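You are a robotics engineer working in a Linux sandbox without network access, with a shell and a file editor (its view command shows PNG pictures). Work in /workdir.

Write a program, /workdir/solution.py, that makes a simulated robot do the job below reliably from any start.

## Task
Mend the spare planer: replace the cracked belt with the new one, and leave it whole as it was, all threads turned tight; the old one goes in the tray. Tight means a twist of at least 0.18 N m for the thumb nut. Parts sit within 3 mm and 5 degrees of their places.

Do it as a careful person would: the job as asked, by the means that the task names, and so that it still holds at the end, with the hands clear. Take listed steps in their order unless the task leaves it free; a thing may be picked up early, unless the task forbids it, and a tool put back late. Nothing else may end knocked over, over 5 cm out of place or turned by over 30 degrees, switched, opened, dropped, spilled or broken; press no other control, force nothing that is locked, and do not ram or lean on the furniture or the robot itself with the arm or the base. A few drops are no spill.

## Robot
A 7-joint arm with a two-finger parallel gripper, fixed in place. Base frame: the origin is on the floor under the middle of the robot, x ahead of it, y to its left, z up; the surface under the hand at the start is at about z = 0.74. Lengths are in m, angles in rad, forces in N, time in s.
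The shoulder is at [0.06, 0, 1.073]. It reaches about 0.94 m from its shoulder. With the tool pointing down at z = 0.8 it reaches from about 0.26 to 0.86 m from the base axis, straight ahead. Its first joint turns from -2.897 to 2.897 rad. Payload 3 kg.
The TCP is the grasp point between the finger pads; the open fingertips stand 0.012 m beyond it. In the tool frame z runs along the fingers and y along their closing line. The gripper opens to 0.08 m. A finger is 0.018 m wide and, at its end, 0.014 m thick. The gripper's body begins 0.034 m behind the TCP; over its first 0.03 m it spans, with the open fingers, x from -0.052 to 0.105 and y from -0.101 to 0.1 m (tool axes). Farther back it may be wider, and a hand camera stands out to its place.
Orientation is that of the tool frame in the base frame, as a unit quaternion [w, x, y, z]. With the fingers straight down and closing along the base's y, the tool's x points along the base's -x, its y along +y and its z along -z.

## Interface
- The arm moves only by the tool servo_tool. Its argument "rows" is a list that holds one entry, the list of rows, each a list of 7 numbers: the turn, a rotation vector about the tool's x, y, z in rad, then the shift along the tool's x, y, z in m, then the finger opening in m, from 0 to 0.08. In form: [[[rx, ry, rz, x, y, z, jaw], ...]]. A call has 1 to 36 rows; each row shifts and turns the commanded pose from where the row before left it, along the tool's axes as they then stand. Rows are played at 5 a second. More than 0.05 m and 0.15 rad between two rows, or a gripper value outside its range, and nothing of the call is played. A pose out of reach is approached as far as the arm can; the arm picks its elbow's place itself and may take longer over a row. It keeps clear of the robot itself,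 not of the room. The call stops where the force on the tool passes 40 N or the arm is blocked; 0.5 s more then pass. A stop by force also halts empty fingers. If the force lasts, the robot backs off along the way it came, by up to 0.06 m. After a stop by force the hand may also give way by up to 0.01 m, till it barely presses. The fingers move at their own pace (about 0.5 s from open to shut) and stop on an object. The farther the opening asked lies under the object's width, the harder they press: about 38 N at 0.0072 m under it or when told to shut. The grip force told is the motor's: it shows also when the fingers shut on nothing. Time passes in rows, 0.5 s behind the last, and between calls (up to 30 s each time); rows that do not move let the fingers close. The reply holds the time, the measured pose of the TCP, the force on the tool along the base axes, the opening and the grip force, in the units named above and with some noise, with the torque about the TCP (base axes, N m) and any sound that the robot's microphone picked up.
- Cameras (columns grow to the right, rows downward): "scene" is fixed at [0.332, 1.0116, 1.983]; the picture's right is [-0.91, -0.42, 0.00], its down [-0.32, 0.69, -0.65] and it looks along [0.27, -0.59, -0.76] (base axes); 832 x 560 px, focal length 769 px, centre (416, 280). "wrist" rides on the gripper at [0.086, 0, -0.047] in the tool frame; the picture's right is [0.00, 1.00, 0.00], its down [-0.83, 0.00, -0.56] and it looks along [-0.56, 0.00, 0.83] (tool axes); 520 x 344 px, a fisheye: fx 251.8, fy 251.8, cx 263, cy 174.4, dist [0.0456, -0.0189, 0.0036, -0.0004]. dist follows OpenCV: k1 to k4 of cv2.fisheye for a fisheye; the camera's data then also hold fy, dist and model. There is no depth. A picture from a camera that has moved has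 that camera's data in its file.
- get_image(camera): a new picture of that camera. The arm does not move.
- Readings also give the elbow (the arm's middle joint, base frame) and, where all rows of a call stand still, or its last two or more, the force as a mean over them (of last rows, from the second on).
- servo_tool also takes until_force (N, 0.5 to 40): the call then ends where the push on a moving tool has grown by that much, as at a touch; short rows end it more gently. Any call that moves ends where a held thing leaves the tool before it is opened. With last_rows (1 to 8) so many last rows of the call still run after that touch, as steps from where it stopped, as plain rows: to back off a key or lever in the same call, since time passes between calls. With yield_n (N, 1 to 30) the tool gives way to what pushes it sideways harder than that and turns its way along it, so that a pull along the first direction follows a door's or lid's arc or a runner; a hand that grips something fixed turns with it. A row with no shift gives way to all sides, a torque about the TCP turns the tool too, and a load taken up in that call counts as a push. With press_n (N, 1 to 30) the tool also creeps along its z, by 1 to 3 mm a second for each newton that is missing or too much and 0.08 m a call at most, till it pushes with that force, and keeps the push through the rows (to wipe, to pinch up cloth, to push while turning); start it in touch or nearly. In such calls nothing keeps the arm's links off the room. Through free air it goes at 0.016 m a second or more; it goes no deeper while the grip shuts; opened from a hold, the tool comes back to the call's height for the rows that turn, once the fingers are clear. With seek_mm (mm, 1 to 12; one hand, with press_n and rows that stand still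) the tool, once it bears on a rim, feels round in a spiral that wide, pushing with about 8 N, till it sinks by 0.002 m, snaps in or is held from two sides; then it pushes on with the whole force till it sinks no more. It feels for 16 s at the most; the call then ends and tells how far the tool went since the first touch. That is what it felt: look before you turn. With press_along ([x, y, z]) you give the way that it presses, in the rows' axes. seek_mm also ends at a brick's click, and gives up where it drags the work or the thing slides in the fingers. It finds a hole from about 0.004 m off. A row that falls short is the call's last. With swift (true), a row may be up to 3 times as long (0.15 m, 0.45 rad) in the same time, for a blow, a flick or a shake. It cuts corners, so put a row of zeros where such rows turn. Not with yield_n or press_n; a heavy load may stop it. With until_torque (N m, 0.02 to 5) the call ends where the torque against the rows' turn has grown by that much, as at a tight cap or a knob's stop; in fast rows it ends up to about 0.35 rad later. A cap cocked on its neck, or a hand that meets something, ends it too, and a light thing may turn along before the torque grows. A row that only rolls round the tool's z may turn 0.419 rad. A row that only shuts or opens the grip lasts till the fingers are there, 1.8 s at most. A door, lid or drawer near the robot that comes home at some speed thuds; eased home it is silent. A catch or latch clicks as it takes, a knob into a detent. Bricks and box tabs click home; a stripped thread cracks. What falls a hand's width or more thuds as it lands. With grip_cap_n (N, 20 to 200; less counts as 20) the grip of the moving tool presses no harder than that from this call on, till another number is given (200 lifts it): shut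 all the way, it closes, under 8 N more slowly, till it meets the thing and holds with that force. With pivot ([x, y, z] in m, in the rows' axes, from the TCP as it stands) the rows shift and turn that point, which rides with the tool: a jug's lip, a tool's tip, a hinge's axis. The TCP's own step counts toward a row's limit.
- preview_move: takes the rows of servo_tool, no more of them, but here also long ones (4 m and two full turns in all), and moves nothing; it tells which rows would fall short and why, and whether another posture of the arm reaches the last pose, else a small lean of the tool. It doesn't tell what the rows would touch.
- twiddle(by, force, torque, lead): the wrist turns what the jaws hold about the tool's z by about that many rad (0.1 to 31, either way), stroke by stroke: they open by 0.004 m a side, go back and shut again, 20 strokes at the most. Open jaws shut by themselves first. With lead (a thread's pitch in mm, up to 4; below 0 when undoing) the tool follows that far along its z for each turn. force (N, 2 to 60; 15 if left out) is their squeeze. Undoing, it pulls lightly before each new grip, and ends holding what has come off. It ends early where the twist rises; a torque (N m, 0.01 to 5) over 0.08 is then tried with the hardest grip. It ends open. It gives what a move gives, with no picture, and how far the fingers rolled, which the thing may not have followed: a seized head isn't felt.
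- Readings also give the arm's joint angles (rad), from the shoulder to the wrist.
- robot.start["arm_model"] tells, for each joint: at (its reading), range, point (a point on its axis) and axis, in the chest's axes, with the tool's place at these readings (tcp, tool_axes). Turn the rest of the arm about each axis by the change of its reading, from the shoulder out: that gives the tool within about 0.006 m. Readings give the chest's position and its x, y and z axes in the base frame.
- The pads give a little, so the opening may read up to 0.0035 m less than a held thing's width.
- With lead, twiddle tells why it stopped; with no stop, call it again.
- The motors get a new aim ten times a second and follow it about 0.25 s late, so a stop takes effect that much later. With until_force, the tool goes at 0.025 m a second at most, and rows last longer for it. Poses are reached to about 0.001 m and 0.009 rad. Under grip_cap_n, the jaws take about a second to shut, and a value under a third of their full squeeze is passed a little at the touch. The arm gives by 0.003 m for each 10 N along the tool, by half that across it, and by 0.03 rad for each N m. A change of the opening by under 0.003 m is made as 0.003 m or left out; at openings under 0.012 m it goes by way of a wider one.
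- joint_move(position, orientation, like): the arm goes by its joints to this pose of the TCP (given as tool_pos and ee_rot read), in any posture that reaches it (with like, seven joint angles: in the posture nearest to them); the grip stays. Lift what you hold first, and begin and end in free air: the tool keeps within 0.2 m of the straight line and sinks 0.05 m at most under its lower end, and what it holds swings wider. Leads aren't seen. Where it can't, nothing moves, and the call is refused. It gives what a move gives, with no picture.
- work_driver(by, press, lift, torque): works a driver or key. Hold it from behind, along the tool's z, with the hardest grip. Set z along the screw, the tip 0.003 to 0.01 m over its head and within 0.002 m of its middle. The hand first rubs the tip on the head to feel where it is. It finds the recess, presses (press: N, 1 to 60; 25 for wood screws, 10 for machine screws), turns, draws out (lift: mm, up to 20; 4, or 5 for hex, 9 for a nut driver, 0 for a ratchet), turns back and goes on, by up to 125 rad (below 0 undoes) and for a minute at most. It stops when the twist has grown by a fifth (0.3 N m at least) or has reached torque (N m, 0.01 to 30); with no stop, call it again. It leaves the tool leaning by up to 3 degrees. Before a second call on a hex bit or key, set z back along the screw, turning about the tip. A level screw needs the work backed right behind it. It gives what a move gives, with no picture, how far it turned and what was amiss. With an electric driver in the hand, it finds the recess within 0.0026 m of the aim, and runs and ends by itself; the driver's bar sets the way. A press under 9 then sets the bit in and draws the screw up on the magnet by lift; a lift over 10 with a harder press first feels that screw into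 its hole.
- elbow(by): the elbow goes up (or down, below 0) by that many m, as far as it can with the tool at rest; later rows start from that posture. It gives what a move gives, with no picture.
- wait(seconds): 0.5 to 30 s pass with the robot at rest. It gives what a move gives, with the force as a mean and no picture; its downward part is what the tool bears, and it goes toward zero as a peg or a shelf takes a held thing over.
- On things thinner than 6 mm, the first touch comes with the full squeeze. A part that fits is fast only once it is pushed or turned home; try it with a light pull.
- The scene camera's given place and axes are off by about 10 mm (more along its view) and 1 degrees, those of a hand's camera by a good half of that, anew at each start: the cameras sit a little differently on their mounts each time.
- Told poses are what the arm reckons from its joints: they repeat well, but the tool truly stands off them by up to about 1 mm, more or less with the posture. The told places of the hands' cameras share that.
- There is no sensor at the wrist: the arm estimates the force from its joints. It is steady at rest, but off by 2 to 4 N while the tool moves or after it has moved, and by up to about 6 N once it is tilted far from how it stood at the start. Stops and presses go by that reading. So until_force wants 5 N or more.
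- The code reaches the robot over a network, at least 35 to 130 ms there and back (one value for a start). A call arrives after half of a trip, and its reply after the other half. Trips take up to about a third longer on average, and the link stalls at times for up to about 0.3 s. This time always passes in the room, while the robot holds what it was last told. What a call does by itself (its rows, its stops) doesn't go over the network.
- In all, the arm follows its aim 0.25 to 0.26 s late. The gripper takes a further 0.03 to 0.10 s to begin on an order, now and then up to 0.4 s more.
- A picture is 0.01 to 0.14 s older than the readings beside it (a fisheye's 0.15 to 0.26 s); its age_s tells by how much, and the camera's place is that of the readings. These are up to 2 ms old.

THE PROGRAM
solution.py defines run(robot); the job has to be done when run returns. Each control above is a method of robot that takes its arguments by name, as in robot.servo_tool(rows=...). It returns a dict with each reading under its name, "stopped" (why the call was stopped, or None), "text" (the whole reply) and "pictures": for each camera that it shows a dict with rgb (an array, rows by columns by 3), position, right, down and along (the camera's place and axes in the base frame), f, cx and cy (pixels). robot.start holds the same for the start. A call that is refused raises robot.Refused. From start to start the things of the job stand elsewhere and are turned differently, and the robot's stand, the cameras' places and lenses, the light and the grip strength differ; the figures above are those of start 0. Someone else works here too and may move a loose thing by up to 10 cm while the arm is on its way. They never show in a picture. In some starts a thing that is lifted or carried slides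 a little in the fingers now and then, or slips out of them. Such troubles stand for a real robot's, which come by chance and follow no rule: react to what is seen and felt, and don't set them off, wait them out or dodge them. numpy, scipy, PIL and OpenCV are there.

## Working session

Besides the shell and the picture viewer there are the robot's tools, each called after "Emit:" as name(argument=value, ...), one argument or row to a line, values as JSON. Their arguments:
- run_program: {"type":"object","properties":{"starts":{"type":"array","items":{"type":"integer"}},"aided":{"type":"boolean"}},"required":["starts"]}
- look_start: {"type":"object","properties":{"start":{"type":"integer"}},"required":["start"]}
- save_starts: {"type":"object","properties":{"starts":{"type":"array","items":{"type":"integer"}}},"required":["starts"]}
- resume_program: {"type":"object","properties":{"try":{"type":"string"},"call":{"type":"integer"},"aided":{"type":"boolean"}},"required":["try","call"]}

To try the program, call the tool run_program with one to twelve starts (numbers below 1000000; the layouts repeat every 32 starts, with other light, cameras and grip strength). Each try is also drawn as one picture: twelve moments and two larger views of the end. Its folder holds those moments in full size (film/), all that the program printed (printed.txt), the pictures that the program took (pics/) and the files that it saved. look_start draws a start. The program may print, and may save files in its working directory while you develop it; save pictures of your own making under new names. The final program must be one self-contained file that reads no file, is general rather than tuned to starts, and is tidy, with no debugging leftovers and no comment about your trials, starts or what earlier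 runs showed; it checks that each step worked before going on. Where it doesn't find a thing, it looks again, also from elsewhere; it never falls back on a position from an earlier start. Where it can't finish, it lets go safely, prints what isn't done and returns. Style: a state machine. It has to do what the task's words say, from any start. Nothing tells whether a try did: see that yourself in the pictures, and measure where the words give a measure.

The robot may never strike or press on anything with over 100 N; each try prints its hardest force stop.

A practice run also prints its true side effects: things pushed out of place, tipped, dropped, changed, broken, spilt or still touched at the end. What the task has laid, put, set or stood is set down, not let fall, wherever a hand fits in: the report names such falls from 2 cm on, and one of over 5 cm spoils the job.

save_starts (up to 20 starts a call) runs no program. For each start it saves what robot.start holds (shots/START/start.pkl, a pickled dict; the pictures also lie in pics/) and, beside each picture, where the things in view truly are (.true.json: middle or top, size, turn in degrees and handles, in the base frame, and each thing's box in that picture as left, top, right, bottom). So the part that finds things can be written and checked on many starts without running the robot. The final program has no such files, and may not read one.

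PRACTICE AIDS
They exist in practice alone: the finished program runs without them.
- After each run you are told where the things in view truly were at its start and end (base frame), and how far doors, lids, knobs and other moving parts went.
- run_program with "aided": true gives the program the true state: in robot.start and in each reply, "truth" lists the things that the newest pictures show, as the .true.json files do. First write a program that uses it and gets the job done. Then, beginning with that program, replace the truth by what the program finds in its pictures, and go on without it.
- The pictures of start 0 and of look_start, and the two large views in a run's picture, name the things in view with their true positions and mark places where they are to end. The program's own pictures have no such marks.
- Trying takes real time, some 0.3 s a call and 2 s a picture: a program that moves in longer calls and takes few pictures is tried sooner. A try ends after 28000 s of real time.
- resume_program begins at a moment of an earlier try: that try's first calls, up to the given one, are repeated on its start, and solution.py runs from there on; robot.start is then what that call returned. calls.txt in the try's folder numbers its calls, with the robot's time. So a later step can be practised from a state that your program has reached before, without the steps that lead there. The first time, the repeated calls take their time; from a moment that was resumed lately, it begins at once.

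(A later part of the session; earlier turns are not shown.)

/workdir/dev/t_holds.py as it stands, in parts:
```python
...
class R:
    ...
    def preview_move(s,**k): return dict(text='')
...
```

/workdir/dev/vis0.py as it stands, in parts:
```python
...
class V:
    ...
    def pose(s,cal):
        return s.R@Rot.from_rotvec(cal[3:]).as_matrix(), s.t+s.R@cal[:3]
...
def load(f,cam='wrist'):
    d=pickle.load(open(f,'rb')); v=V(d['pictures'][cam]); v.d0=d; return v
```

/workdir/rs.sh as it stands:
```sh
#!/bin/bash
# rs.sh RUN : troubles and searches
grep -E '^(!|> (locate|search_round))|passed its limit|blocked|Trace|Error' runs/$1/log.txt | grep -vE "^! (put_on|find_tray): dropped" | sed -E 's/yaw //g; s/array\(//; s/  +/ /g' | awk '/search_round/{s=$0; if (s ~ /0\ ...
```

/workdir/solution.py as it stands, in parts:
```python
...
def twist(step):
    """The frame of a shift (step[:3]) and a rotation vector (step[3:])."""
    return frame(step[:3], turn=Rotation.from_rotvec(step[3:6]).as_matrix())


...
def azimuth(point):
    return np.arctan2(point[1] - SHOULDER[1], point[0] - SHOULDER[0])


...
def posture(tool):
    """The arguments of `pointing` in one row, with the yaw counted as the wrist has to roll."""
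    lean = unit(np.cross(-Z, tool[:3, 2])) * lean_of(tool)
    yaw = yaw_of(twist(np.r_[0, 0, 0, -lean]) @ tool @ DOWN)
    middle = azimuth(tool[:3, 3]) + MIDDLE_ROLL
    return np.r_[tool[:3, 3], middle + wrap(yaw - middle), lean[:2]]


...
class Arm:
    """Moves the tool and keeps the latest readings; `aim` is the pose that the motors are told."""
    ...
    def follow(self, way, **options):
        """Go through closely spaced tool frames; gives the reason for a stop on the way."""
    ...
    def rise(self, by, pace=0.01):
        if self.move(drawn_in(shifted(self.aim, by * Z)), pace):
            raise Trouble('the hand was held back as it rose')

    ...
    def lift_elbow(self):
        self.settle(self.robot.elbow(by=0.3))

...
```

Emit:
run_program(
  starts=[47,48,49,50,51,52,53,54,55,56,57,58],
  aided=true,
)

```text
start 47: the program ran to its end; ended at 741 s after 255 calls; force stops 0; side effects: none; picture: runs/033_start47/film.png
truly, at the start (base frame, m): belt middle [0.679, 0.426, 0.746], turned 36.0 degrees; belt cover middle [0.744, 0.03, 0.908], turned -76.0 degrees; thumb nut middle [0.743, 0.033, 0.928], turned -90.0 degrees; service scrap top [0.768, -0.26, 0.744], turned -88.0 degrees
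truly, at the end (base frame, m): belt cover middle [0.743, 0.03, 0.908], turned -75.0 degrees; thumb nut middle [0.742, 0.033, 0.928], turned 45.0 degrees; cracked belt middle [0.77, -0.278, 0.75], turned 3.0 degrees; service scrap top [0.768, -0.26, 0.744], turned -88.0 degrees; spare planer middle [0.791, 0.016, 0.846], turned -90.0 degrees
The planer has its new belt.

start 48: the program ran to its end; ended at 726 s after 236 calls; force stops 0; side effects: none; picture: runs/033_start48/film.png
truly, at the start (base frame, m): belt middle [0.748, 0.352, 0.746], turned 161.0 degrees; belt cover middle [0.794, -0.02, 0.908], turned -76.0 degrees; thumb nut middle [0.793, -0.017, 0.928], turned -90.0 degrees; service scrap top [0.818, -0.31, 0.744], turned -88.0 degrees
truly, at the end (base frame, m): belt cover middle [0.794, -0.02, 0.908], turned -75.0 degrees; thumb nut middle [0.794, -0.017, 0.928], turned 120.0 degrees; cracked belt middle [0.8, -0.32, 0.75], turned 31.0 degrees; service scrap top [0.818, -0.31, 0.744], turned -88.0 degrees; spare planer middle [0.843, -0.034, 0.846], turned -89.0 degrees
The planer has its new belt.

start 49: the program ran to its end; ended at 742 s after 235 calls; force stops 0; side effects: none; picture: runs/033_start49/film.png
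truly, at the start (base frame, m): belt middle [0.818, 0.107, 0.746], turned -68.0 degrees; belt cover middle [0.694, -0.12, 0.908], turned -76.0 degrees; thumb nut middle [0.693, -0.117, 0.928], turned -90.0 degrees; service scrap top [0.718, -0.41, 0.744], turned -88.0 degrees; spare planer middle [0.742, -0.135, 0.846], turned -90.0 degrees
truly, at the end (base frame, m): belt cover middle [0.693, -0.118, 0.908], turned -75.0 degrees; thumb nut middle [0.692, -0.115, 0.928], turned 126.0 degrees; cracked belt middle [0.711, -0.43, 0.75], turned 3.0 degrees; service scrap top [0.718, -0.41, 0.744], turned -88.0 degrees; spare planer middle [0.741, -0.133, 0.846], turned -90.0 degrees
The planer has its new belt.

start 50: the program ran to its end; ended at 769 s after 261 calls; force stops 0; side effects: none; picture: runs/033_start50/film.png
truly, at the start (base frame, m): belt middle [0.604, 0.151, 0.746], turned 79.0 degrees; belt cover middle [0.744, 0.03, 0.908], turned -76.0 degrees; thumb nut middle [0.743, 0.033, 0.928], turned -90.0 degrees; service scrap top [0.768, -0.26, 0.744], turned -88.0 degrees; spare planer middle [0.792, 0.015, 0.846], turned -90.0 degrees
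truly, at the end (base frame, m): belt cover middle [0.743, 0.029, 0.908], turned -76.0 degrees; thumb nut middle [0.742, 0.032, 0.928], turned -148.0 degrees; cracked belt middle [0.761, -0.282, 0.75], turned 1.0 degrees; service scrap top [0.768, -0.26, 0.744], turned -88.0 degrees; spare planer middle [0.791, 0.015, 0.846], turned -90.0 degrees
The planer has its new belt.

start 51: the program ran to its end; ended at 779 s after 260 calls; force stops 0; side effects: none; picture: runs/033_start51/film.png
truly, at the start (base frame, m): belt middle [0.767, 0.398, 0.746], turned -68.0 degrees; belt cover middle [0.744, 0.13, 0.908], turned -76.0 degrees; thumb nut middle [0.743, 0.133, 0.928], turned -90.0 degrees; service scrap top [0.768, -0.16, 0.744], turned -88.0 degrees
truly, at the end (base frame, m): belt cover middle [0.743, 0.13, 0.908], turned -75.0 degrees; thumb nut middle [0.742, 0.133, 0.928], turned -134.0 degrees; cracked belt middle [0.772, -0.181, 0.75], turned 0.0 degrees; service scrap top [0.768, -0.16, 0.744], turned -88.0 degrees; spare planer middle [0.791, 0.115, 0.846], turned -90.0 degrees
The planer has its new belt.

start 52: the program ran to its end; ended at 922 s after 391 calls; force stops 0; side effects: none; picture: runs/033_start52/film.png
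truly, at the start (base frame, m): belt middle [0.776, 0.257, 0.746], turned -26.0 degrees; belt cover middle [0.794, 0.03, 0.908], turned -76.0 degrees; thumb nut middle [0.793, 0.033, 0.928], turned -90.0 degrees; service scrap top [0.818, -0.26, 0.744], turned -88.0 degrees
truly, at the end (base frame, m): belt cover middle [0.793, 0.03, 0.908], turned -75.0 degrees; thumb nut middle [0.793, 0.032, 0.928], turned -147.0 degrees; cracked belt middle [0.811, -0.259, 0.75], turned 45.0 degrees; service scrap top [0.818, -0.26, 0.744], turned -88.0 degrees; spare planer middle [0.842, 0.015, 0.846], turned -89.0 degrees
Trouble in "put the new belt on the pulleys": the part has slipped out of the fingers
Trouble in "take the thumb nut": the fingers have not got the thumb nut
The planer has its new belt.

start 53: the program ran to its end; ended at 671 s after 233 calls; force stops 0; side effects: none; picture: runs/033_start53/film.png
truly, at the start (base frame, m): belt middle [0.689, 0.285, 0.746], turned -123.0 degrees; belt cover middle [0.744, -0.02, 0.908], turned -76.0 degrees; thumb nut middle [0.743, -0.017, 0.928], turned -90.0 degrees; service scrap top [0.768, -0.31, 0.744], turned -88.0 degrees
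truly, at the end (base frame, m): belt cover middle [0.743, -0.021, 0.908], turned -75.0 degrees; thumb nut middle [0.743, -0.018, 0.928], turned 123.0 degrees; cracked belt middle [0.763, -0.332, 0.75], turned 1.0 degrees; service scrap top [0.769, -0.31, 0.744], turned -88.0 degrees; spare planer middle [0.792, -0.035, 0.846], turned -90.0 degrees
The planer has its new belt.

start 54: the program ran to its end; ended at 962 s after 407 calls; force stops 0; side effects: none; picture: runs/033_start54/film.png
truly, at the start (base frame, m): belt middle [0.798, 0.32, 0.746], turned 120.0 degrees; belt cover middle [0.794, 0.03, 0.908], turned -76.0 degrees; thumb nut middle [0.793, 0.033, 0.928], turned -90.0 degrees; service scrap top [0.818, -0.26, 0.744], turned -88.0 degrees; spare planer middle [0.842, 0.015, 0.846], turned -90.0 degrees
truly, at the end (base frame, m): belt cover middle [0.794, 0.029, 0.908], turned -76.0 degrees; thumb nut middle [0.793, 0.032, 0.928], turned -26.0 degrees; cracked belt middle [0.81, -0.258, 0.75], turned 47.0 degrees; service scrap top [0.818, -0.26, 0.744], turned -88.0 degrees; spare planer middle [0.842, 0.015, 0.846], turned -90.0 degrees
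Trouble in "lay the thumb nut aside": the part has slipped out of the fingers
Trouble in "put the new belt on the pulleys": the new belt has moved in the fingers
Trouble in "put the belt cover back": the part has slipped out of the fingers
The planer has its new belt.

start 55: the program ran to its end; ended at 941 s after 481 calls; force stops 0; side effects: none; picture: runs/033_start55/film.png
truly, at the start (base frame, m): belt middle [0.765, 0.378, 0.746], turned -144.0 degrees; belt cover middle [0.744, -0.02, 0.908], turned -76.0 degrees; thumb nut middle [0.743, -0.017, 0.928], turned -90.0 degrees; service scrap top [0.768, -0.31, 0.744], turned -88.0 degrees; spare planer middle [0.792, -0.035, 0.846], turned -90.0 degrees
truly, at the end (base frame, m): belt cover middle [0.743, -0.018, 0.908], turned -76.0 degrees; thumb nut middle [0.742, -0.016, 0.928], turned -90.0 degrees; cracked belt middle [0.76, -0.33, 0.75], turned 3.0 degrees; service scrap top [0.768, -0.31, 0.744], turned -88.0 degrees; spare planer middle [0.791, -0.033, 0.846], turned -90.0 degrees; tray middle [0.768, -0.31, 0.755], turned -88.0 degrees
Trouble in "lay the thumb nut aside": the part has slipped out of the fingers
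Trouble in "put the new belt on the pulleys": the part has slipped out of the fingers
Trouble in "turn the thumb nut tight": the hand was held back as it rose
Trouble in "take the thumb nut": there is no way for the hand to get there
Trouble in "take the thumb nut": there is no way for the hand to get there
Trouble in "take the thumb nut": there is no way for the hand to get there
Trouble in "take the thumb nut": there is no way for the hand to get there
Trouble in "take the thumb nut": there is no way for the hand to get there
Trouble in "take the thumb nut": there is no way for the hand to get there
Trouble in "take the thumb nut": there is no way for the hand to get there
Not done: take the thumb nut; put the thumb nut on its stud; turn the thumb nut tight

start 56: the program ran to its end; ended at 948 s after 449 calls; force stops 0; side effects: none; picture: runs/033_start56/film.png
truly, at the start (base frame, m): belt middle [0.394, 0.661, 0.746], turned 38.0 degrees; belt cover middle [0.576, 0.476, 0.908], turned -31.0 degrees; thumb nut middle [0.573, 0.478, 0.928], turned -45.0 degrees; service scrap top [0.798, 0.288, 0.744], turned -43.0 degrees
truly, at the end (base frame, m): belt cover middle [0.575, 0.476, 0.908], turned -31.0 degrees; thumb nut middle [0.572, 0.477, 0.928], turned -69.0 degrees; cracked belt middle [0.806, 0.267, 0.75], turned 47.0 degrees; service scrap top [0.798, 0.288, 0.744], turned -43.0 degrees; spare planer middle [0.619, 0.5, 0.846], turned -45.0 degrees
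Trouble in "lay the thumb nut aside": the part has slipped out of the fingers
Trouble in "put the new belt on the pulleys": the part has slipped out of the fingers
Trouble in "put the new belt on the pulleys": the new belt has moved in the fingers
Trouble in "put the new belt on the pulleys": the new belt has moved in the fingers
Trouble in "put the new belt on the pulleys": the new belt has moved in the fingers
Trouble in "put the belt cover back": the part has slipped out of the fingers
The planer has its new belt.

start 57: the program ran to its end; ended at 840 s after 407 calls; force stops 0; side effects: none; picture: runs/033_start57/film.png
truly, at the start (base frame, m): belt middle [0.7, 0.171, 0.746], turned -93.0 degrees; belt cover middle [0.694, -0.07, 0.908], turned -76.0 degrees; thumb nut middle [0.693, -0.067, 0.928], turned -90.0 degrees; service scrap top [0.718, -0.36, 0.744], turned -88.0 degrees
truly, at the end (base frame, m): belt cover middle [0.693, -0.068, 0.908], turned -76.0 degrees; thumb nut middle [0.692, -0.066, 0.928], turned 73.0 degrees; cracked belt middle [0.71, -0.379, 0.75], turned 3.0 degrees; service scrap top [0.718, -0.36, 0.744], turned -88.0 degrees; spare planer middle [0.741, -0.083, 0.846], turned -90.0 degrees; tray middle [0.718, -0.36, 0.755], turned -88.0 degrees
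Trouble in "turn the thumb nut tight": the hand was held back as it rose
Trouble in "take the thumb nut": there is no way for the hand to get there
Trouble in "take the thumb nut": there is no way for the hand to get there
Trouble in "take the thumb nut": there is no way for the hand to get there
Trouble in "take the thumb nut": there is no way for the hand to get there
Trouble in "take the thumb nut": there is no way for the hand to get there
Trouble in "take the thumb nut": there is no way for the hand to get there
Trouble in "take the thumb nut": there is no way for the hand to get there
Not done: take the thumb nut; put the thumb nut on its stud; turn the thumb nut tight

start 58: the program ran to its end; ended at 773 s after 262 calls; force stops 0; side effects: none; picture: runs/033_start58/film.png
truly, at the start (base frame, m): belt middle [0.479, 0.68, 0.746], turned 138.0 degrees; belt cover middle [0.576, 0.476, 0.908], turned -31.0 degrees; thumb nut middle [0.573, 0.478, 0.928], turned -45.0 degrees; service scrap top [0.798, 0.288, 0.744], turned -43.0 degrees
truly, at the end (base frame, m): belt cover middle [0.577, 0.476, 0.908], turned -30.0 degrees; thumb nut middle [0.574, 0.478, 0.928], turned -99.0 degrees; cracked belt middle [0.798, 0.292, 0.75], turned 91.0 degrees; service scrap top [0.798, 0.289, 0.744], turned -43.0 degrees; spare planer middle [0.621, 0.501, 0.846], turned -44.0 degrees
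The planer has its new belt.
```

```bash
cd /workdir; for s in 55 57; do echo "== $s"; sed -n '/=== tighten_nut/,$p' runs/033_start$s/log.txt | sed -E "s/\('(belt|cracked belt|belt cover)',[^)]*\),? ?//g" | cut -c1-260 | head -34; done
```

```text
== 55
=== tighten_nut (call 324, cpu 33)
  #325 twidd  {'by': 31, 'force': 30, 'torque': 0.35, 'lead': 1.0} t=718.9 p=[0.7423, -0.0154, 0.94] F=[0.1, -2.8, -1.7] w=0.0376 q3=-0.37 fingers rolled: 17.802 strokes: 7
  #326 twidd  {'by': 31, 'force': 30, 'torque': 0.35, 'lead': 1.0} t=778.4 p=[0.7416, -0.0152, 0.9374] F=[-0.1, -2.5, -0.8] w=0.0376 q3=-0.33 fingers rolled: 15.533 strokes: 6
  #327 twidd  {'by': 31, 'force': 30, 'torque': 0.35, 'lead': 1.0} t=813.0 p=[0.7419, -0.0156, 0.9365] F=[0.1, -3.4, 1.0] w=0.0367 q3=0.07 fingers rolled: 4.503 strokes: 4 stopped: the twist at the wrist rose to the torque asked for
  #328 twidd  {'by': 12.566370614359172, 'force': 30, 'torque': 0.35, 'lead': 1.0} t=873.9 p=[0.7406, -0.0162, 0.9379] F=[-0.2, -2.7, -1.0] w=0.0376 q3=-1.52 fingers rolled: 5.812 strokes: 10
  #329 servo 1  t=874.9 p=[0.7406, -0.0161, 0.9379] F=[-0.2, -2.7, -1.0] w=0.0447 q3=-1.52
  #330 servo 7  t=875.6 p=[0.7406, -0.0162, 0.9379] F=[-0.2, -2.7, -1.0] w=0.0447 q3=-1.52 out of reach, approached as far as the arm can: row 1 (row 1: joint 7 at its end (1 is at the shoulder); short by 0.009 m and 0.0 rad)
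  #331 servo 5  t=876.4 p=[0.7406, -0.0162, 0.9379] F=[-0.1, -2.7, -1.0] w=0.0447 q3=-1.52 out of reach, approached as far as the arm can: row 1 (row 1: joint 7 at its end (1 is at the shoulder); short by 0.008 m and 0.0 rad)
  #332 elbow  {'by': 0.3} t=877.2 p=[0.7406, -0.0161, 0.9379] F=[-0.1, -2.7, -1.0] w=0.0447 q3=-1.52 out of reach, approached as far as the arm can: row 1
  #333 servo 10  t=878.0 p=[0.7406, -0.0162, 0.9379] F=[-0.2, -2.6, -1.0] w=0.0447 q3=-1.52 out of reach, approached as far as the arm can: row 1 (row 1: joint 7 at its end (1 is at the shoulder); short by 0.018 m and 0.0 rad)
  #334 servo 5  t=878.7 p=[0.7406, -0.0161, 0.9379] F=[-0.2, -2.7, -1.0] w=0.0447 q3=-1.52 out of reach, approached as far as the arm can: row 1 (row 1: joint 7 at its end (1 is at the shoulder); short by 0.008 m and 0.0 rad)
  #335 elbow  {'by': 0.3} t=879.5 p=[0.7406, -0.0162, 0.9379] F=[-0.2, -2.7, -1.1] w=0.0447 q3=-1.52 out of reach, approached as far as the arm can: row 1
  #336 servo 10  t=880.3 p=[0.7406, -0.0162, 0.9379] F=[-0.2, -2.7, -1.0] w=0.0447 q3=-1.52 out of reach, approached as far as the arm can: row 1 (row 1: joint 7 at its end (1 is at the shoulder); short by 0.018 m and 0.0 rad)
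  #337 servo 5  t=881.0 p=[0.7406, -0.0161, 0.9379] F=[-0.1, -2.8, -1.0] w=0.0447 q3=-1.52 out of reach, approached as far as the arm can: row 1 (row 1: joint 7 at its end (1 is at the shoulder); short by 0.008 m and 0.0 rad)
  #338 elbow  {'by': 0.3} t=881.9 p=[0.7406, -0.0162, 0.9379] F=[-0.3, -2.8, -1.0] w=0.0447 q3=-1.52 out of reach, approached as far as the arm can: row 1
  #339 servo 10  t=882.6 p=[0.7406, -0.0162, 0.9379] F=[-0.2, -2.7, -1.0] w=0.0447 q3=-1.52 out of reach, approached as far as the arm can: row 1 (row 1: joint 7 at its end (1 is at the shoulder); short by 0.018 m and 0.0 rad)
  #340 servo 8  t=883.4 p=[0.7406, -0.0161, 0.9379] F=[-0.3, -2.7, -1.1] w=0.0447 q3=-1.52 out of reach, approached as far as the arm can: row 1 (row 1: joint 7 at its end (1 is at the shoulder); short by 0.02 m and 0.0 rad)
=== take_nut (call 340, cpu 34)
  #341 preview would fall short: row 1 (row 1: joint 7 at its end (1 is at the shoulder); short by 0.003 m and 0.681 rad; another posture of the arm reaches the last pose)
  #342 preview would fall short: row 1, 2 (row 1: joint 7 at its end (1 is at the shoulder); short by 0.001 m and 0.611 rad; another posture of the arm reaches the last pose)
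  #343 preview would fall short: row 1, 2, 3 (row 1: joint 7 at its end (1 is at the shoulder); short by 0.001 m and 0.576 rad; another posture of the arm reaches the last pose)
  #344 preview would fall short: row 1, 2, 3 (row 1: joint 7 at its end (1 is at the shoulder); short by 0.001 m and 0.75 rad; another posture of the arm reaches the last pose)
  #345 preview would fall short: row 1, 2, 3, 4 (row 1: joint 7 at its end (1 is at the shoulder); short by 0.001 m and 0.698 rad; another posture of the arm reaches the last pose)
  #346 preview would fall short: row 1, 2, 3, 4, 5 (row 1: joint 7 at its end (1 is at the shoulder); short by 0.001 m and 0.663 rad; another posture of the arm reaches the last pose)
  #347 preview would fall short: row 1, 2, 3, 4 (row 1: joint 7 at its end (1 is at the shoulder); short by 0.001 m and 0.768 rad; another posture of the arm reaches the last pose)
  #348 preview would fall short: row 1, 2, 3, 4, 5 (row 1: joint 7 at its end (1 is at the shoulder); short by 0.001 m and 0.716 rad; another posture of the arm reaches the last pose)
  #349 preview would fall short: row 1, 2, 3, 4, 5 (row 1: joint 7 at its end (1 is at the shoulder); short by 0.0 m and 0.698 rad; another posture of the arm reaches the last pose)
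  #350 preview would fall short: row 1, 2, 3, 4 (row 1: joint 7 at its end (1 is at the shoulder); short by 0.0 m and 0.768 rad; another posture of the arm reaches the last pose)
! choose: there is no way for the hand to get there
  #351 servo 5  t=884.5 p=[0.7406, -0.0161, 0.9379] F=[-0.2, -2.7, -1.0] w=0.0447 q3=-1.52 out of reach, approached as far as the arm can: row 1 (row 1: joint 7 at its end (1 is at the shoulder); short by 0.008 m and 0.0 rad)
  #352 elbow  {'by': 0.3} t=885.4 p=[0.7406, -0.0162, 0.9379] F=[-0.3, -2.7, -1.1] w=0.0447 q3=-1.52 out of reach, approached as far as the arm can: row 1
  #353 servo 10  t=886.1 p=[0.7406, -0.0162, 0.9379] F=[-0.2, -2.7, -1.0] w=0.0447 q3=-1.52 out of reach, approached as far as the arm can: row 1 (row 1: joint 7 at its end (1 is at the shoulder); short by 0.018 m and 0.0 rad)
  #354 servo 5  t=886.9 p=[0.7406, -0.0161, 0.9379] F=[-0.2, -2.6, -1.0] w=0.0447 q3=-1.52 out of reach, approached as far as the arm can: row 1 (row 1: joint 7 at its end (1 is at the shoulder); short by 0.008 m and 0.0 rad)
  #355 elbow  {'by': 0.3} t=887.7 p=[0.7406, -0.0162, 0.9379] F=[-0.2, -2.6, -1.1] w=0.0447 q3=-1.52 out of reach, approached as far as the arm can: row 1
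== 57
=== tighten_nut (call 250, cpu 19)
  #251 twidd  {'by': 31, 'force': 30, 'torque': 0.35, 'lead': 1.0} t=608.4 p=[0.6922, -0.0673, 0.94] F=[0.0, -0.9, -1.0] w=0.0375 q3=-0.71 fingers rolled: 18.151 strokes: 7
  #252 twidd  {'by': 31, 'force': 30, 'torque': 0.35, 'lead': 1.0} t=668.8 p=[0.6919, -0.0668, 0.9375] F=[-0.2, -1.1, -1.1] w=0.0375 q3=-0.74 fingers rolled: 15.708 strokes: 6
  #253 twidd  {'by': 31, 'force': 30, 'torque': 0.35, 'lead': 1.0} t=703.9 p=[0.6917, -0.0666, 0.9371] F=[-1.0, 0.0, -1.5] w=0.0367 q3=-0.29 fingers rolled: 5.061 strokes: 4 stopped: the twist at the wrist rose to the torque asked for
  #254 twidd  {'by': 12.566370614359172, 'force': 30, 'torque': 0.35, 'lead': 1.0} t=769.8 p=[0.6911, -0.0656, 0.9389] F=[-0.6, -0.9, -1.2] w=0.0375 q3=-1.71 fingers rolled: 8.063 strokes: 8
  #255 servo 1  t=770.7 p=[0.6911, -0.0657, 0.9389] F=[-0.7, -0.9, -1.1] w=0.0445 q3=-1.71
  #256 servo 6  t=771.5 p=[0.6911, -0.0657, 0.9389] F=[-0.7, -0.9, -1.2] w=0.0445 q3=-1.71 out of reach, approached as far as the arm can: row 1 (row 1: joint 7 at its end (1 is at the shoulder); short by 0.01 m and 0.0 rad)
  #257 servo 5  t=772.2 p=[0.6911, -0.0657, 0.9389] F=[-0.8, -0.9, -1.1] w=0.0445 q3=-1.71 out of reach, approached as far as the arm can: row 1 (row 1: joint 7 at its end (1 is at the shoulder); short by 0.008 m and 0.0 rad)
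  #258 elbow  {'by': 0.3} t=773.1 p=[0.6911, -0.0657, 0.9389] F=[-0.7, -0.7, -1.0] w=0.0445 q3=-1.71 out of reach, approached as far as the arm can: row 1
  #259 servo 10  t=773.9 p=[0.6911, -0.0657, 0.9389] F=[-0.6, -0.9, -1.2] w=0.0445 q3=-1.71 out of reach, approached as far as the arm can: row 1 (row 1: joint 7 at its end (1 is at the shoulder); short by 0.018 m and 0.0 rad)
  #260 servo 5  t=774.6 p=[0.6911, -0.0657, 0.9389] F=[-0.6, -0.9, -1.0] w=0.0445 q3=-1.71 out of reach, approached as far as the arm can: row 1 (row 1: joint 7 at its end (1 is at the shoulder); short by 0.008 m and 0.0 rad)
  #261 elbow  {'by': 0.3} t=775.5 p=[0.6911, -0.0657, 0.9389] F=[-0.8, -0.9, -0.9] w=0.0445 q3=-1.71 out of reach, approached as far as the arm can: row 1
  #262 servo 10  t=776.2 p=[0.6911, -0.0657, 0.9389] F=[-0.6, -0.8, -1.0] w=0.0445 q3=-1.71 out of reach, approached as far as the arm can: row 1 (row 1: joint 7 at its end (1 is at the shoulder); short by 0.018 m and 0.0 rad)
  #263 servo 5  t=777.0 p=[0.6911, -0.0657, 0.9389] F=[-0.7, -0.9, -1.1] w=0.0445 q3=-1.71 out of reach, approached as far as the arm can: row 1 (row 1: joint 7 at its end (1 is at the shoulder); short by 0.008 m and 0.0 rad)
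  #264 elbow  {'by': 0.3} t=777.8 p=[0.6911, -0.0657, 0.9389] F=[-0.7, -0.9, -1.2] w=0.0445 q3=-1.71 out of reach, approached as far as the arm can: row 1
  #265 servo 10  t=778.6 p=[0.6911, -0.0657, 0.9389] F=[-0.7, -0.9, -1.1] w=0.0445 q3=-1.71 out of reach, approached as far as the arm can: row 1 (row 1: joint 7 at its end (1 is at the shoulder); short by 0.018 m and 0.0 rad)
  #266 servo 8  t=779.4 p=[0.6911, -0.0657, 0.9389] F=[-0.6, -0.8, -1.0] w=0.0445 q3=-1.71 out of reach, approached as far as the arm can: row 1 (row 1: joint 7 at its end (1 is at the shoulder); short by 0.02 m and 0.0 rad)
=== take_nut (call 266, cpu 19)
  #267 preview would fall short: row 1 (row 1: joint 7 at its end (1 is at the shoulder); short by 0.003 m and 0.541 rad; another posture of the arm reaches the last pose)
  #268 preview would fall short: row 1, 2 (row 1: joint 7 at its end (1 is at the shoulder); short by 0.002 m and 0.541 rad; another posture of the arm reaches the last pose)
  #269 preview would fall short: row 1, 2 (row 1: joint 7 at its end (1 is at the shoulder); short by 0.002 m and 0.803 rad; another posture of the arm reaches the last pose)
  #270 preview would fall short: row 1, 2, 3 (row 1: joint 7 at its end (1 is at the shoulder); short by 0.001 m and 0.698 rad; another posture of the arm reaches the last pose)
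  #271 preview would fall short: row 1, 2, 3, 4 (row 1: joint 7 at its end (1 is at the shoulder); short by 0.001 m and 0.663 rad; another posture of the arm reaches the last pose)
  #272 preview would fall short: row 1, 2, 3, 4 (row 1: joint 7 at its end (1 is at the shoulder); short by 0.001 m and 0.803 rad; another posture of the arm reaches the last pose)
  #273 preview would fall short: row 1, 2, 3, 4, 5 (row 1: joint 7 at its end (1 is at the shoulder); short by 0.001 m and 0.733 rad; another posture of the arm reaches the last pose)
  #274 preview would fall short: row 1, 2, 3, 4, 5 (row 1: joint 7 at its end (1 is at the shoulder); short by 0.001 m and 0.698 rad; another posture of the arm reaches the last pose)
  #275 preview would fall short: row 1, 2, 3, 4 (row 1: joint 7 at its end (1 is at the shoulder); short by 0.001 m and 0.803 rad; another posture of the arm reaches the last pose)
  #276 preview would fall short: row 1, 2, 3, 4, 5 (row 1: joint 7 at its end (1 is at the shoulder); short by 0.0 m and 0.75 rad; another posture of the arm reaches the last pose)
! choose: there is no way for the hand to get there
  #277 servo 5  t=780.8 p=[0.6911, -0.0657, 0.9389] F=[-0.6, -0.9, -1.0] w=0.0445 q3=-1.71 out of reach, approached as far as the arm can: row 1 (row 1: joint 7 at its end (1 is at the shoulder); short by 0.008 m and 0.0 rad)
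  #278 elbow  {'by': 0.3} t=781.6 p=[0.6911, -0.0657, 0.9389] F=[-0.7, -0.8, -1.3] w=0.0445 q3=-1.71 out of reach, approached as far as the arm can: row 1
  #279 servo 10  t=782.4 p=[0.6911, -0.0657, 0.9389] F=[-0.9, -0.8, -1.2] w=0.0445 q3=-1.71 out of reach, approached as far as the arm can: row 1 (row 1: joint 7 at its end (1 is at the shoulder); short by 0.018 m and 0.0 rad)
  #280 servo 5  t=783.1 p=[0.6911, -0.0657, 0.9389] F=[-0.8, -0.8, -1.1] w=0.0445 q3=-1.71 out of reach, approached as far as the arm can: row 1 (row 1: joint 7 at its end (1 is at the shoulder); short by 0.008 m and 0.0 rad)
  #281 elbow  {'by': 0.3} t=784.0 p=[0.6911, -0.0657, 0.9389] F=[-0.7, -0.9, -1.1] w=0.0445 q3=-1.71 out of reach, approached as far as the arm can: row 1
```

```bash
cd /workdir && sed -n '326,331p' runs/033_start55/calls.txt; grep -h twidd runs/03[1-3]*/log.txt | sed -E "s/.*'by': ([-0-9]+).*q3=([-0-9.]+) fingers rolled: ([-0-9.]+) strokes: ([0-9]+)(.*)/\1 \2 \3 \4 \5/" | awk '($2>0.8||$2<-0.8)' | cut -c1-80; (cat src/*.py; cat <<'E'

def run(robot):
    arm = Arm(robot)
    def show(tag, stop=''):
        print(tag, np.round(arm.joints, 2), np.round(arm.pose[:3, 3], 4), 'roll', round(np.degrees(posture(arm.pose)[3] - azimuth(arm.pose[:3, 3]))), stop)
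    show('start')
    print(robot.start['text'][-400:])
    for s in (1, -1):
        print(s, robot.preview_move(rows=[[[0, 0, s * 0.1, 0, 0, 0, 0.04]] * 6])['text'][:300])
    s = -np.sign(arm.joints[6])
    arm.jaw = 0.045
    for k in range(3):
        stop = arm.follow([arm.aim @ twist([0, 0, 0, 0, 0, s * 0.12 * (n + 1)]) for n in range(7)])
        show('rolled', stop)
    arm.lift_elbow(); show('elbow')
    arm.rise(0.06); show('rose')
    arm.lift_elbow(); show('elbow')
E
) > solution.py
```

```text
326 778.4 s twiddle
327 813.0 s twiddle
328 873.9 s twiddle
329 874.9 s servo_tool
330 875.6 s servo_tool
331 876.4 s servo_tool
-31 0.84 -16.581 6 
-31 0.82 -15.708 6 
-31 0.83 -12.566 5  stopped: it has come off its thread and is still held
12 -0.93 5.829 7  stopped: the twist at the wrist rose to the torque asked for
12 -1.52 5.812 10 
-31 0.82 -6.458 3  stopped: it has come off its thread and is still held
12 -1.71 8.063 8 
-31 0.83 -16.581 6 
-31 0.82 -15.708 6 
-31 0.82 -9.425 6  stopped: it has come off its thread and is still held
```

Emit:
resume_program(
  try="033_start55",
  call=328,
  aided=true,
)

```text
start 55: the program ran to its end; ended at 885 s after 8 calls; force stops 0; side effects: none; picture: runs/034_start55/film.png
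truly, at the start (base frame, m): belt middle [0.765, 0.378, 0.746], turned -144.0 degrees; belt cover middle [0.744, -0.02, 0.908], turned -76.0 degrees; thumb nut middle [0.743, -0.017, 0.928], turned -90.0 degrees; service scrap top [0.768, -0.31, 0.744], turned -88.0 degrees; spare planer middle [0.792, -0.035, 0.846], turned -90.0 degrees
truly, at the end (base frame, m): belt cover middle [0.743, -0.018, 0.908], turned -76.0 degrees; thumb nut middle [0.742, -0.016, 0.928], turned -90.0 degrees; cracked belt middle [0.76, -0.33, 0.75], turned 3.0 degrees; service scrap top [0.768, -0.31, 0.744], turned -88.0 degrees; spare planer middle [0.791, -0.033, 0.846], turned -90.0 degrees; tray middle [0.768, -0.31, 0.755], turned -88.0 degrees
start [ 0.94  1.34 -1.52  1.59  1.36  1.52  2.09] [ 0.7404 -0.0163  0.9378] roll 205 
]
ee_rot: [-0.005, 0.979, 0.202, 0.012]
force: [-0.2, -2.7, -1.0]
mean force: [-0.22, -2.5, -1.04]
ft_torque: [0.23, -0.04, -0.16]
opening: 0.0376
finger_force: 0.0
joint angles: [0.935, 1.335, -1.525, 1.587, 1.36, 1.515, 2.094]
elbow: [0.3091, 0.199, 1.1429]
chest position: [-0.0001, -0.0001, 1.0728]
chest axes: [[1.0, 0.0, 0.0], [0.0, 1.0, 0.0], [0.0, 0.0, 1.0]]
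fingers rolled: 5.812
strokes: 10
1 would fall short: row 1, 2, 3, 4, 5, 6 (row 1: joint 7 at its end (1 is at the shoulder); short by 0.0 m and 0.105 rad; another posture of the arm reaches the last pose)
-1 every row is in reach
rolled [ 0.93  1.27 -1.47  1.59  1.29  1.46  1.26] [ 0.7405 -0.0162  0.9377] roll -107 
rolled [ 0.92  1.23 -1.43  1.59  1.25  1.43  0.43] [ 0.7406 -0.0161  0.938 ] roll -59 
rolled [ 0.92  1.17 -1.38  1.59  1.19  1.38 -0.4 ] [ 0.7407 -0.0161  0.9381] roll -11 
elbow [ 0.39  0.59 -0.5   1.67  0.35  0.96 -0.02] [ 0.7406 -0.0165  0.9381] roll -11 
rose [ 0.4   0.51 -0.52  1.62  0.3   1.06  0.01] [ 0.7407 -0.0159  0.9978] roll -11 
elbow [ 0.21  0.48 -0.28  1.62  0.17  1.04  0.09] [ 0.7407 -0.016   0.9978] roll -11
```

```bash
cd /workdir && python3 - <<'E'
import pickle,glob
s=pickle.load(open(sorted(glob.glob('shots/*/start.pkl'))[0],'rb'))
m=s['arm_model']; print(type(m), m.keys() if isinstance(m,dict) else len(m)); print(str(m)[:1400])
E
grep -n "class R" -A8 dev/t_holds.py | head -20
```

```text
<class 'dict'> dict_keys(['at', 'range', 'point', 'axis', 'slides', 'tcp', 'tool_axes'])
{'at': [-0.52011, -0.49375, -0.21014, 2.29301, -0.10105, 1.33448, -0.68068], 'range': [[-2.86234, 2.86234], [-1.72788, 1.72788], [-2.86234, 2.86234], [0.10472, 3.03687], [-2.86234, 2.86234], [-0.57596, 3.12414], [-3.64774, 2.07694]], 'point': [[0.06, 0.0, 0.0], [0.06, 0.0, 0.0], [-0.07, 0.0744, 0.2783], [-0.0169, 0.0242, 0.3165], [0.2826, -0.2297, 0.3063], [0.2826, -0.2297, 0.3063], [0.351, -0.2851, 0.1993]], 'axis': [[0.0, 0.0, 1.0], [0.497, 0.8677, 0.0], [-0.4113, 0.2356, 0.8805], [0.6455, 0.7573, 0.0989], [0.7547, -0.6128, -0.2343], [0.6305, 0.7762, 0.0009], [0.0005, 0.0007, -1.0]], 'slides': [False, False, False, False, False, False, False], 'tcp': [0.351, -0.2851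, 0.0993], 'tool_axes': [[-1.0, 0.0015, -0.0005], [0.0015, 1.0, 0.0007], [0.0005, 0.0007, -1.0]]}
2:class R:
3-    start=dict(ee_rot=[0,0,1,0],tool_pos=[.5,0,1.],opening=.08,stopped=None,**{'joint angles':[0]*7})
4-    def preview_move(s,**k): return dict(text='')
5-def bench(run='022_start15'):
6-    b=Job(R()); s=load_state(run); b.drive,b.tray,b.card=s['drive'],s['tray'],s['card']; return b
7-def show(t): p=posture(t); return f"z {p[2]*1e3:.0f} yaw {np.degrees(p[3]):.0f} lean {np.degrees(lean_of(t)):.0f}"
8-if __name__=='__main__':
9-  b=bench()
10-  for p in b.parts[:3]:
```

```bash
cd /workdir && for s in 52 54 56; do echo "== $s"; ./rs.sh 033_start$s 170; done; grep -E "^(=|>|!)" runs/033_start56/log.txt | sed -n '/take_new_belt/,/take_cover/p' | grep -E "inspect|put_on|locate" | cut -c1-170; for s in 47 48 49 50 51 52 53 54 55 56 57 58; do echo "$s: $(sed -n '/=== tighten_nut/,$p' runs/033_start$s/log.txt | grep twidd | sed -E "s/.*q3=([-0-9.]+).*rolled: ([-0-9.]+) strokes: ([0-9]+)( stopped)?.*/\2\/\3\4/; s/ stopped/*/" | xargs) | $(grep -h '> put_on' runs/033_start$s/log.txt | sed -E 's/.*, ([-0-9.]+)\)/\1/' | xargs) | $(grep -h "is_seated ('belt cover" runs/033_start$s/log.txt | awk '{print $5,$8}' | xargs)"; done
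```

```text
== 52
> locate ('new belt', '[tilt 0.0]', False, 'TRUTH off [ 0 -1 0] tilt 0 in cradle [-17 226 6]')
> locate ('new belt', '[tilt 0.0]', False, 'TRUTH off [ 0 -1 0] tilt 0 in cradle [-176 282 6]')
! put_on: the part has slipped out of the fingers
> locate ('new belt', '[tilt 0.0]', False, 'TRUTH off [ 1 -1 0] tilt 0 in cradle [-102 64 6]')
> search_round ('new belt', 227, [-211., 92.]), '[tilt 89.2]', 0.69)
> locate ('new belt', '[tilt 89.2]', False, 'TRUTH off [ 1 -1 0] tilt 90 in cradle [-148 61 18]')
> locate ('new belt', '[tilt 0.0]', False, 'TRUTH off [ 0 -1 0] tilt 0 in cradle [-174 145 6]')
> locate ('thumb nut', '[tilt 0.0]', False, 'TRUTH off [ 1 -1 0] tilt 0 in cradle [-153 -73 7]')
== 54
> locate ('new belt', '[tilt 0.0]', False, 'TRUTH off [ 0 -1 0] tilt 0 in cradle [ 7 288 6]')
> locate ('thumb nut', '[tilt 180.0]', False, 'TRUTH off [-1 0 1] tilt 180 in cradle [-106 -38 7]')
> locate ('new belt', '[tilt 0.0]', False, 'TRUTH off [-1 0 0] tilt 0 in cradle [-170 299 6]')
! put_on: the new belt has moved in the fingers
! put_on: the part has slipped out of the fingers
> locate ('belt cover', '[tilt 0.0]', False, 'TRUTH off [-1 0 0] tilt 0 in cradle [-174 -130 12]')
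> locate ('thumb nut', '[tilt 90.3]', False, 'TRUTH off [-1 0 0] tilt 90 in cradle [-168 -16 12]')
> locate ('thumb nut', '[tilt 0.0]', False, 'TRUTH off [-1 0 0] tilt 0 in cradle [-173 -25 7]')
== 56
> locate ('new belt', '[tilt 0.0]', False, 'TRUTH off [0 1 0] tilt 0 in cradle [ 3 256 6]')
> locate ('thumb nut', '[tilt 0.0]', False, 'TRUTH off [0 1 0] tilt 0 in cradle [-119 -6 7]')
! put_on: the part has slipped out of the fingers
> locate ('new belt', '[tilt 0.0]', False, 'TRUTH off [0 1 0] tilt 0 in cradle [-162 114 6]')
! put_on: the new belt has moved in the fingers
! put_on: the new belt has moved in the fingers
! put_on: the new belt has moved in the fingers
! put_on: the part has slipped out of the fingers
> search_round ('belt cover', 326, [-112., -87.]), '[tilt 157.7]', 0.75)
> locate ('belt cover', '[tilt 157.7]', False, 'TRUTH off [ 0 1 -1] tilt 158 in cradle [-153 16 21]')
> locate ('belt cover', '[tilt 0.0]', False, 'TRUTH off [0 1 0] tilt 0 in cradle [-179 -230 12]')
! put_on: the part has slipped out of the fingers
> locate ('new belt', '[375.0 446.4 740.0 yaw 166.2 tilt 0.0]', False, 'TRUTH off [0 1 0] tilt 0 in cradle [-162  114    6]')
> inspect ('new belt', 'tool on part', '[16.4 15.2 11.7 yaw 177.1 lean [-0.3 -1.2]]', 'part', '[571.2 479.1 945.4 yaw 147.7 tilt 1.5]', 0.89)
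! put_on: the new belt has moved in the fingers
> inspect ('new belt', 'tool on part', '[18.9 15.0 13.4 yaw 175.9 lean [-0.2  0.3]]', 'part', '[379.3 441.9 778.5 yaw -133.9 tilt 1.5]', 0.98)
> inspect ('new belt', 'tool on part', '[15.5 14.9 12.9 yaw 176.9 lean [0.1 1.5]]', 'part', '[570.7 479.1 942.4 yaw 147.7 tilt 1.6]', 0.98)
! put_on: the new belt has moved in the fingers
> inspect ('new belt', 'tool on part', '[17.2 14.8 14.0 yaw 176.5 lean [0.3 4.5]]', 'part', '[379.4 440.2 778.1 yaw -134.8 tilt 3.0]', 0.98)
> inspect ('new belt', 'tool on part', '[15.1 14.9 11.8 yaw 176.7 lean [-0.1 -1. ]]', 'part', '[570.8 480.0 944.2 yaw 147.9 tilt 0.9]', 0.85)
! put_on: the new belt has moved in the fingers
> inspect ('new belt', 'tool on part', '[16.9 14.8 12.4 yaw 176.6 lean [-0.  -0.3]]', 'part', '[379.6 440.2 779.6 yaw -134.7 tilt 0.4]', 0.93)
> inspect ('new belt', 'tool on part', '[15.7 14.9 12.6 yaw 176.6 lean [-0.  -0.4]]', 'part', '[571.3 479.9 943.0 yaw 148.4 tilt 0.6]', 0.88)
> put_on ('new belt', 2.2)
47: 17.802/7 15.708/6 4.346/4* 0.017/2* | 1.3 -0.4 5.1 | True, 895.9
48: 17.628/7 15.708/6 4.8/4* 2.758/5* | -1.2 -0.9 6.2 | True, 895.9
49: 18.151/7 15.708/6 4.346/4* 5.829/7* | 1.5 -1.0 6.5 | True, 895.8
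50: 17.802/7 15.708/6 4.8/4* 2.339/4* | 1.8 -0.5 6.5 | True, 896.1
51: 17.628/7 15.533/6 4.782/4* 0.0/2* | 1.5 0.8 6.1 | True, 896.0
52: 17.628/7 18.85/7 1.745/3* 0.017/2* | 1.9 -0.8 6.0 | True, 895.9
53: 17.628/7 16.057/6 4.782/4* 0.017/2* | 2.0 -0.1 7.5 | True, 896.0
54: 17.453/7 15.882/6 4.346/4* 0.035/2* | 1.7 -0.6 6.1 | True, 896.2
55: 17.802/7 15.533/6 4.503/4* 5.812/10 | 1.3 0.2 5.9 | True, 896.1
56: 17.628/7 15.708/6 4.102/4* 0.035/2* | 2.2 -0.5 6.4 | True, 896.1
57: 18.151/7 15.708/6 5.061/4* 8.063/8 | 0.5 0.2 5.8 | True, 896.0
58: 17.802/7 15.533/6 4.608/4* 0.017/2* | 1.9 -0.6 6.2 | True, 895.8
```

```bash
cd /workdir && grep -E "calibrate" runs/033_start56/log.txt; sed -n '/take_new_belt/,/take_cover/p' runs/033_start56/log.txt | sed -E "s/\('(thumb nut|cracked belt|belt cover)',[^)]*\),? ?//g; s/F=\[[^]]*\] //" | awk '/=== take_new_belt/{n++} n==3 || n==5' | cut -c1-170 | head -90
```

```text
> calibrate_camera ('[573.3 478.6 896.0 yaw 149.2 tilt 0.0]', array([ 5.9,  0.4,  9.2,  0.3,  0.1, -0.4]))
=== take_new_belt (call 207, cpu 22)
> choose ('[376.6 417.7 754.5 yaw 41.0 lean [ 0. -0.]]', 0.45, 5.657341189588364e-06)
  #209 servo 1  t=463.0 p=[0.3765, 0.4175, 0.8144] w=0.0141 q3=0.13
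  #211 pic [('belt', [0.381, 0.442, 0.746], 45.0, 0), ]
> review ('new belt', '[378.8 441.0 740.0 yaw -134.8 tilt 0.0]', 0.88, 'TRUTH off [0 1 0] tilt 0 in cradle [-162  110    6]')
  #212 servo 4  t=465.5 p=[0.3769, 0.4177, 0.7825] w=0.0141 q3=0.11
  #213 servo 8 {'until_force': 8} t=467.7 p=[0.3766, 0.4179, 0.754] w=0.0141 q3=0.09
  #214 servo 1 {'grip_cap_n': 20} t=468.6 p=[0.3766, 0.4181, 0.754] w=0.0019 q3=0.09
  #215 servo 1 {'grip_cap_n': 200} t=469.4 p=[0.3767, 0.4181, 0.754] w=0.0019 q3=0.09
  #216 servo 6  t=471.1 p=[0.3767, 0.4178, 0.7741] w=0.0019 q3=0.11
  #217 servo 2  t=472.1 p=[0.3763, 0.418, 0.7891] w=0.0019 q3=0.12
=== fit_new_belt (call 217, cpu 22)
  #218 servo 17  t=476.1 p=[0.5506, 0.4745, 0.9558] w=0.0019 q3=-0.03
  #220 pic [('belt', [0.575, 0.477, 0.946], -31.0, 2), ]
> inspect ('new belt', 'tool on part', '[15.5 14.9 12.9 yaw 176.9 lean [0.1 1.5]]', 'part', '[570.7 479.1 942.4 yaw 147.7 tilt 1.6]', 0.98)
! put_on: the new belt has moved in the fingers
  #221 servo 5  t=478.8 p=[0.5504, 0.4746, 0.9957] w=0.0019 q3=-0.03
> choose ('[378.1 418.3 752.9 yaw 41.9 lean [ 1.  -1.1]]', 0.447, '')
  #223 servo 17  t=483.1 p=[0.3787, 0.4182, 0.7926] w=0.0019 q3=0.11
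  #225 pic [('belt', [0.382, 0.443, 0.782], 46.0, 3), ]
> inspect ('new belt', 'tool on part', '[17.2 14.8 14.0 yaw 176.5 lean [0.3 4.5]]', 'part', '[379.4 440.2 778.1 yaw -134.8 tilt 3.0]', 0.98)
> choose ('[376.8 417.1 754.0 yaw 41.5 lean [ 3.  -3.4]]', 0.437, '')
  #227 servo 1  t=485.2 p=[0.3764, 0.4172, 0.7938] w=0.0019 q3=0.08
  #228 servo 2  t=486.1 p=[0.3767, 0.4167, 0.7743] w=0.0019 q3=0.07
  #229 servo 6 {'until_force': 6} t=488.3 p=[0.3758, 0.4173, 0.7558] w=0.0019 q3=0.05 stopped in row 6: the force on the tool changed by as much as was asked; the command
  #230 servo 1  t=489.2 p=[0.3758, 0.4173, 0.7558] w=0.0141 q3=0.05
  #232 pic [('belt', [0.38, 0.442, 0.746], 46.0, 0), ]
> clings ('new belt', False)
  #233 servo 5  t=492.0 p=[0.3747, 0.4162, 0.7755] w=0.0141 q3=0.07
  #234 servo 4  t=493.3 p=[0.3731, 0.4135, 0.8151] w=0.0141 q3=0.10
  #236 pic [('belt', [0.38, 0.442, 0.746], 46.0, 0), ]
> review ('new belt', '[378.0 441.5 740.0 yaw -134.3 tilt 0.0]', 0.82, 'TRUTH off [0 2 0] tilt 0 in cradle [-162  110    6]')
=== take_new_belt (call 265, cpu 24)
> choose ('[377.0 417.9 754.5 yaw 41.7 lean [ 0. -0.]]', 0.451, 5.65757667338389e-06)
  #267 servo 1  t=529.2 p=[0.3767, 0.418, 0.8142] w=0.0141 q3=0.13
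  #269 pic [('belt', [0.381, 0.442, 0.746], 46.0, 0), ]
> review ('new belt', '[378.7 440.8 740.0 yaw -134.1 tilt 0.0]', 0.95, 'TRUTH off [0 1 0] tilt 0 in cradle [-162  110    6]')
  #270 servo 4  t=531.7 p=[0.3768, 0.4175, 0.7819] w=0.0141 q3=0.12
  #271 servo 7 {'until_force': 8} t=533.6 p=[0.3771, 0.4174, 0.7545] w=0.0141 q3=0.10
  #272 servo 1 {'grip_cap_n': 20} t=534.6 p=[0.3772, 0.4174, 0.7546] w=0.0019 q3=0.10
  #273 servo 1 {'grip_cap_n': 200} t=535.9 p=[0.3772, 0.4174, 0.7546] w=0.0019 q3=0.10
  #274 servo 6  t=537.6 p=[0.3766, 0.4174, 0.7739] w=0.0019 q3=0.11
  #275 servo 2  t=538.6 p=[0.3766, 0.4174, 0.7892] w=0.0019 q3=0.12
=== fit_new_belt (call 275, cpu 24)
  #276 servo 17  t=542.6 p=[0.5499, 0.4755, 0.9556] w=0.0019 q3=-0.02
  #278 pic [('belt', [0.575, 0.477, 0.947], -31.0, 0), ]
> inspect ('new belt', 'tool on part', '[15.7 14.9 12.6 yaw 176.6 lean [-0.  -0.4]]', 'part', '[571.3 479.9 943.0 yaw 148.4 tilt 0.6]', 0.88)
  #279 servo 5  t=545.4 p=[0.5518, 0.4741, 0.9331] w=0.0019 q3=-0.01
  #280 servo 11 {'until_force': 6} t=547.2 p=[0.5516, 0.4741, 0.9276] w=0.0019 q3=-0.01 stopped in row 6: the force on the tool changed by as much as was asked; the comma
  #281 servo 5 {'press_n': 6, 'seek_mm': 3} t=550.6 p=[0.5509, 0.4745, 0.916] w=0.0019 q3=-0.02 the tool went since the first touch: [-0.0006, 0.0004, -0.0111] stopped in
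  #282 servo 5 {'press_n': 6, 'seek_mm': 5} t=560.4 p=[0.5497, 0.4732, 0.9158] w=0.0019 q3=-0.01 the tool went since the first touch: [-0.0011, -0.0015, -0.0002] stopped 
> put_on ('new belt', 2.2)
  #283 servo 1  t=561.3 p=[0.5497, 0.4731, 0.9157] w=0.0141 q3=-0.01
  #285 pic [('belt', [0.575, 0.475, 0.907], -30.0, 0), ]
> clings ('new belt', False)
  #286 servo 4  t=563.8 p=[0.5497, 0.4729, 0.9353] w=0.0141 q3=-0.01
  #287 servo 4  t=565.2 p=[0.5496, 0.4726, 0.976] w=0.0141 q3=-0.01
  #288 servo 4  t=566.5 p=[0.5897, 0.4685, 0.9812] w=0.0141 q3=-0.01
  #290 pic [('belt', [0.575, 0.475, 0.907], -30.0, 0), ]
  #291 servo 14  t=571.0 p=[0.5739, 0.4781, 0.9807] w=0.0141 q3=0.25
  #293 pic [('belt', [0.575, 0.475, 0.907], -30.0, 0), ]
  #294 servo 14  t=575.6 p=[0.5559, 0.4893, 0.9807] w=0.0141 q3=0.52
  #296 pic [('belt', [0.575, 0.475, 0.907], -30.0, 0), ]
> review_drive ('[572.3 478.3 896.0 yaw 149.2 tilt 0.0]', 0.77)
> is_seated ('new belt', True, '[572.8 477.9 901.7 yaw 149.6 tilt 0.7]', '[572.3 478.3 901.0 yaw 149.2 tilt 0.0]')
=== take_cover (call 296, cpu 25)
```

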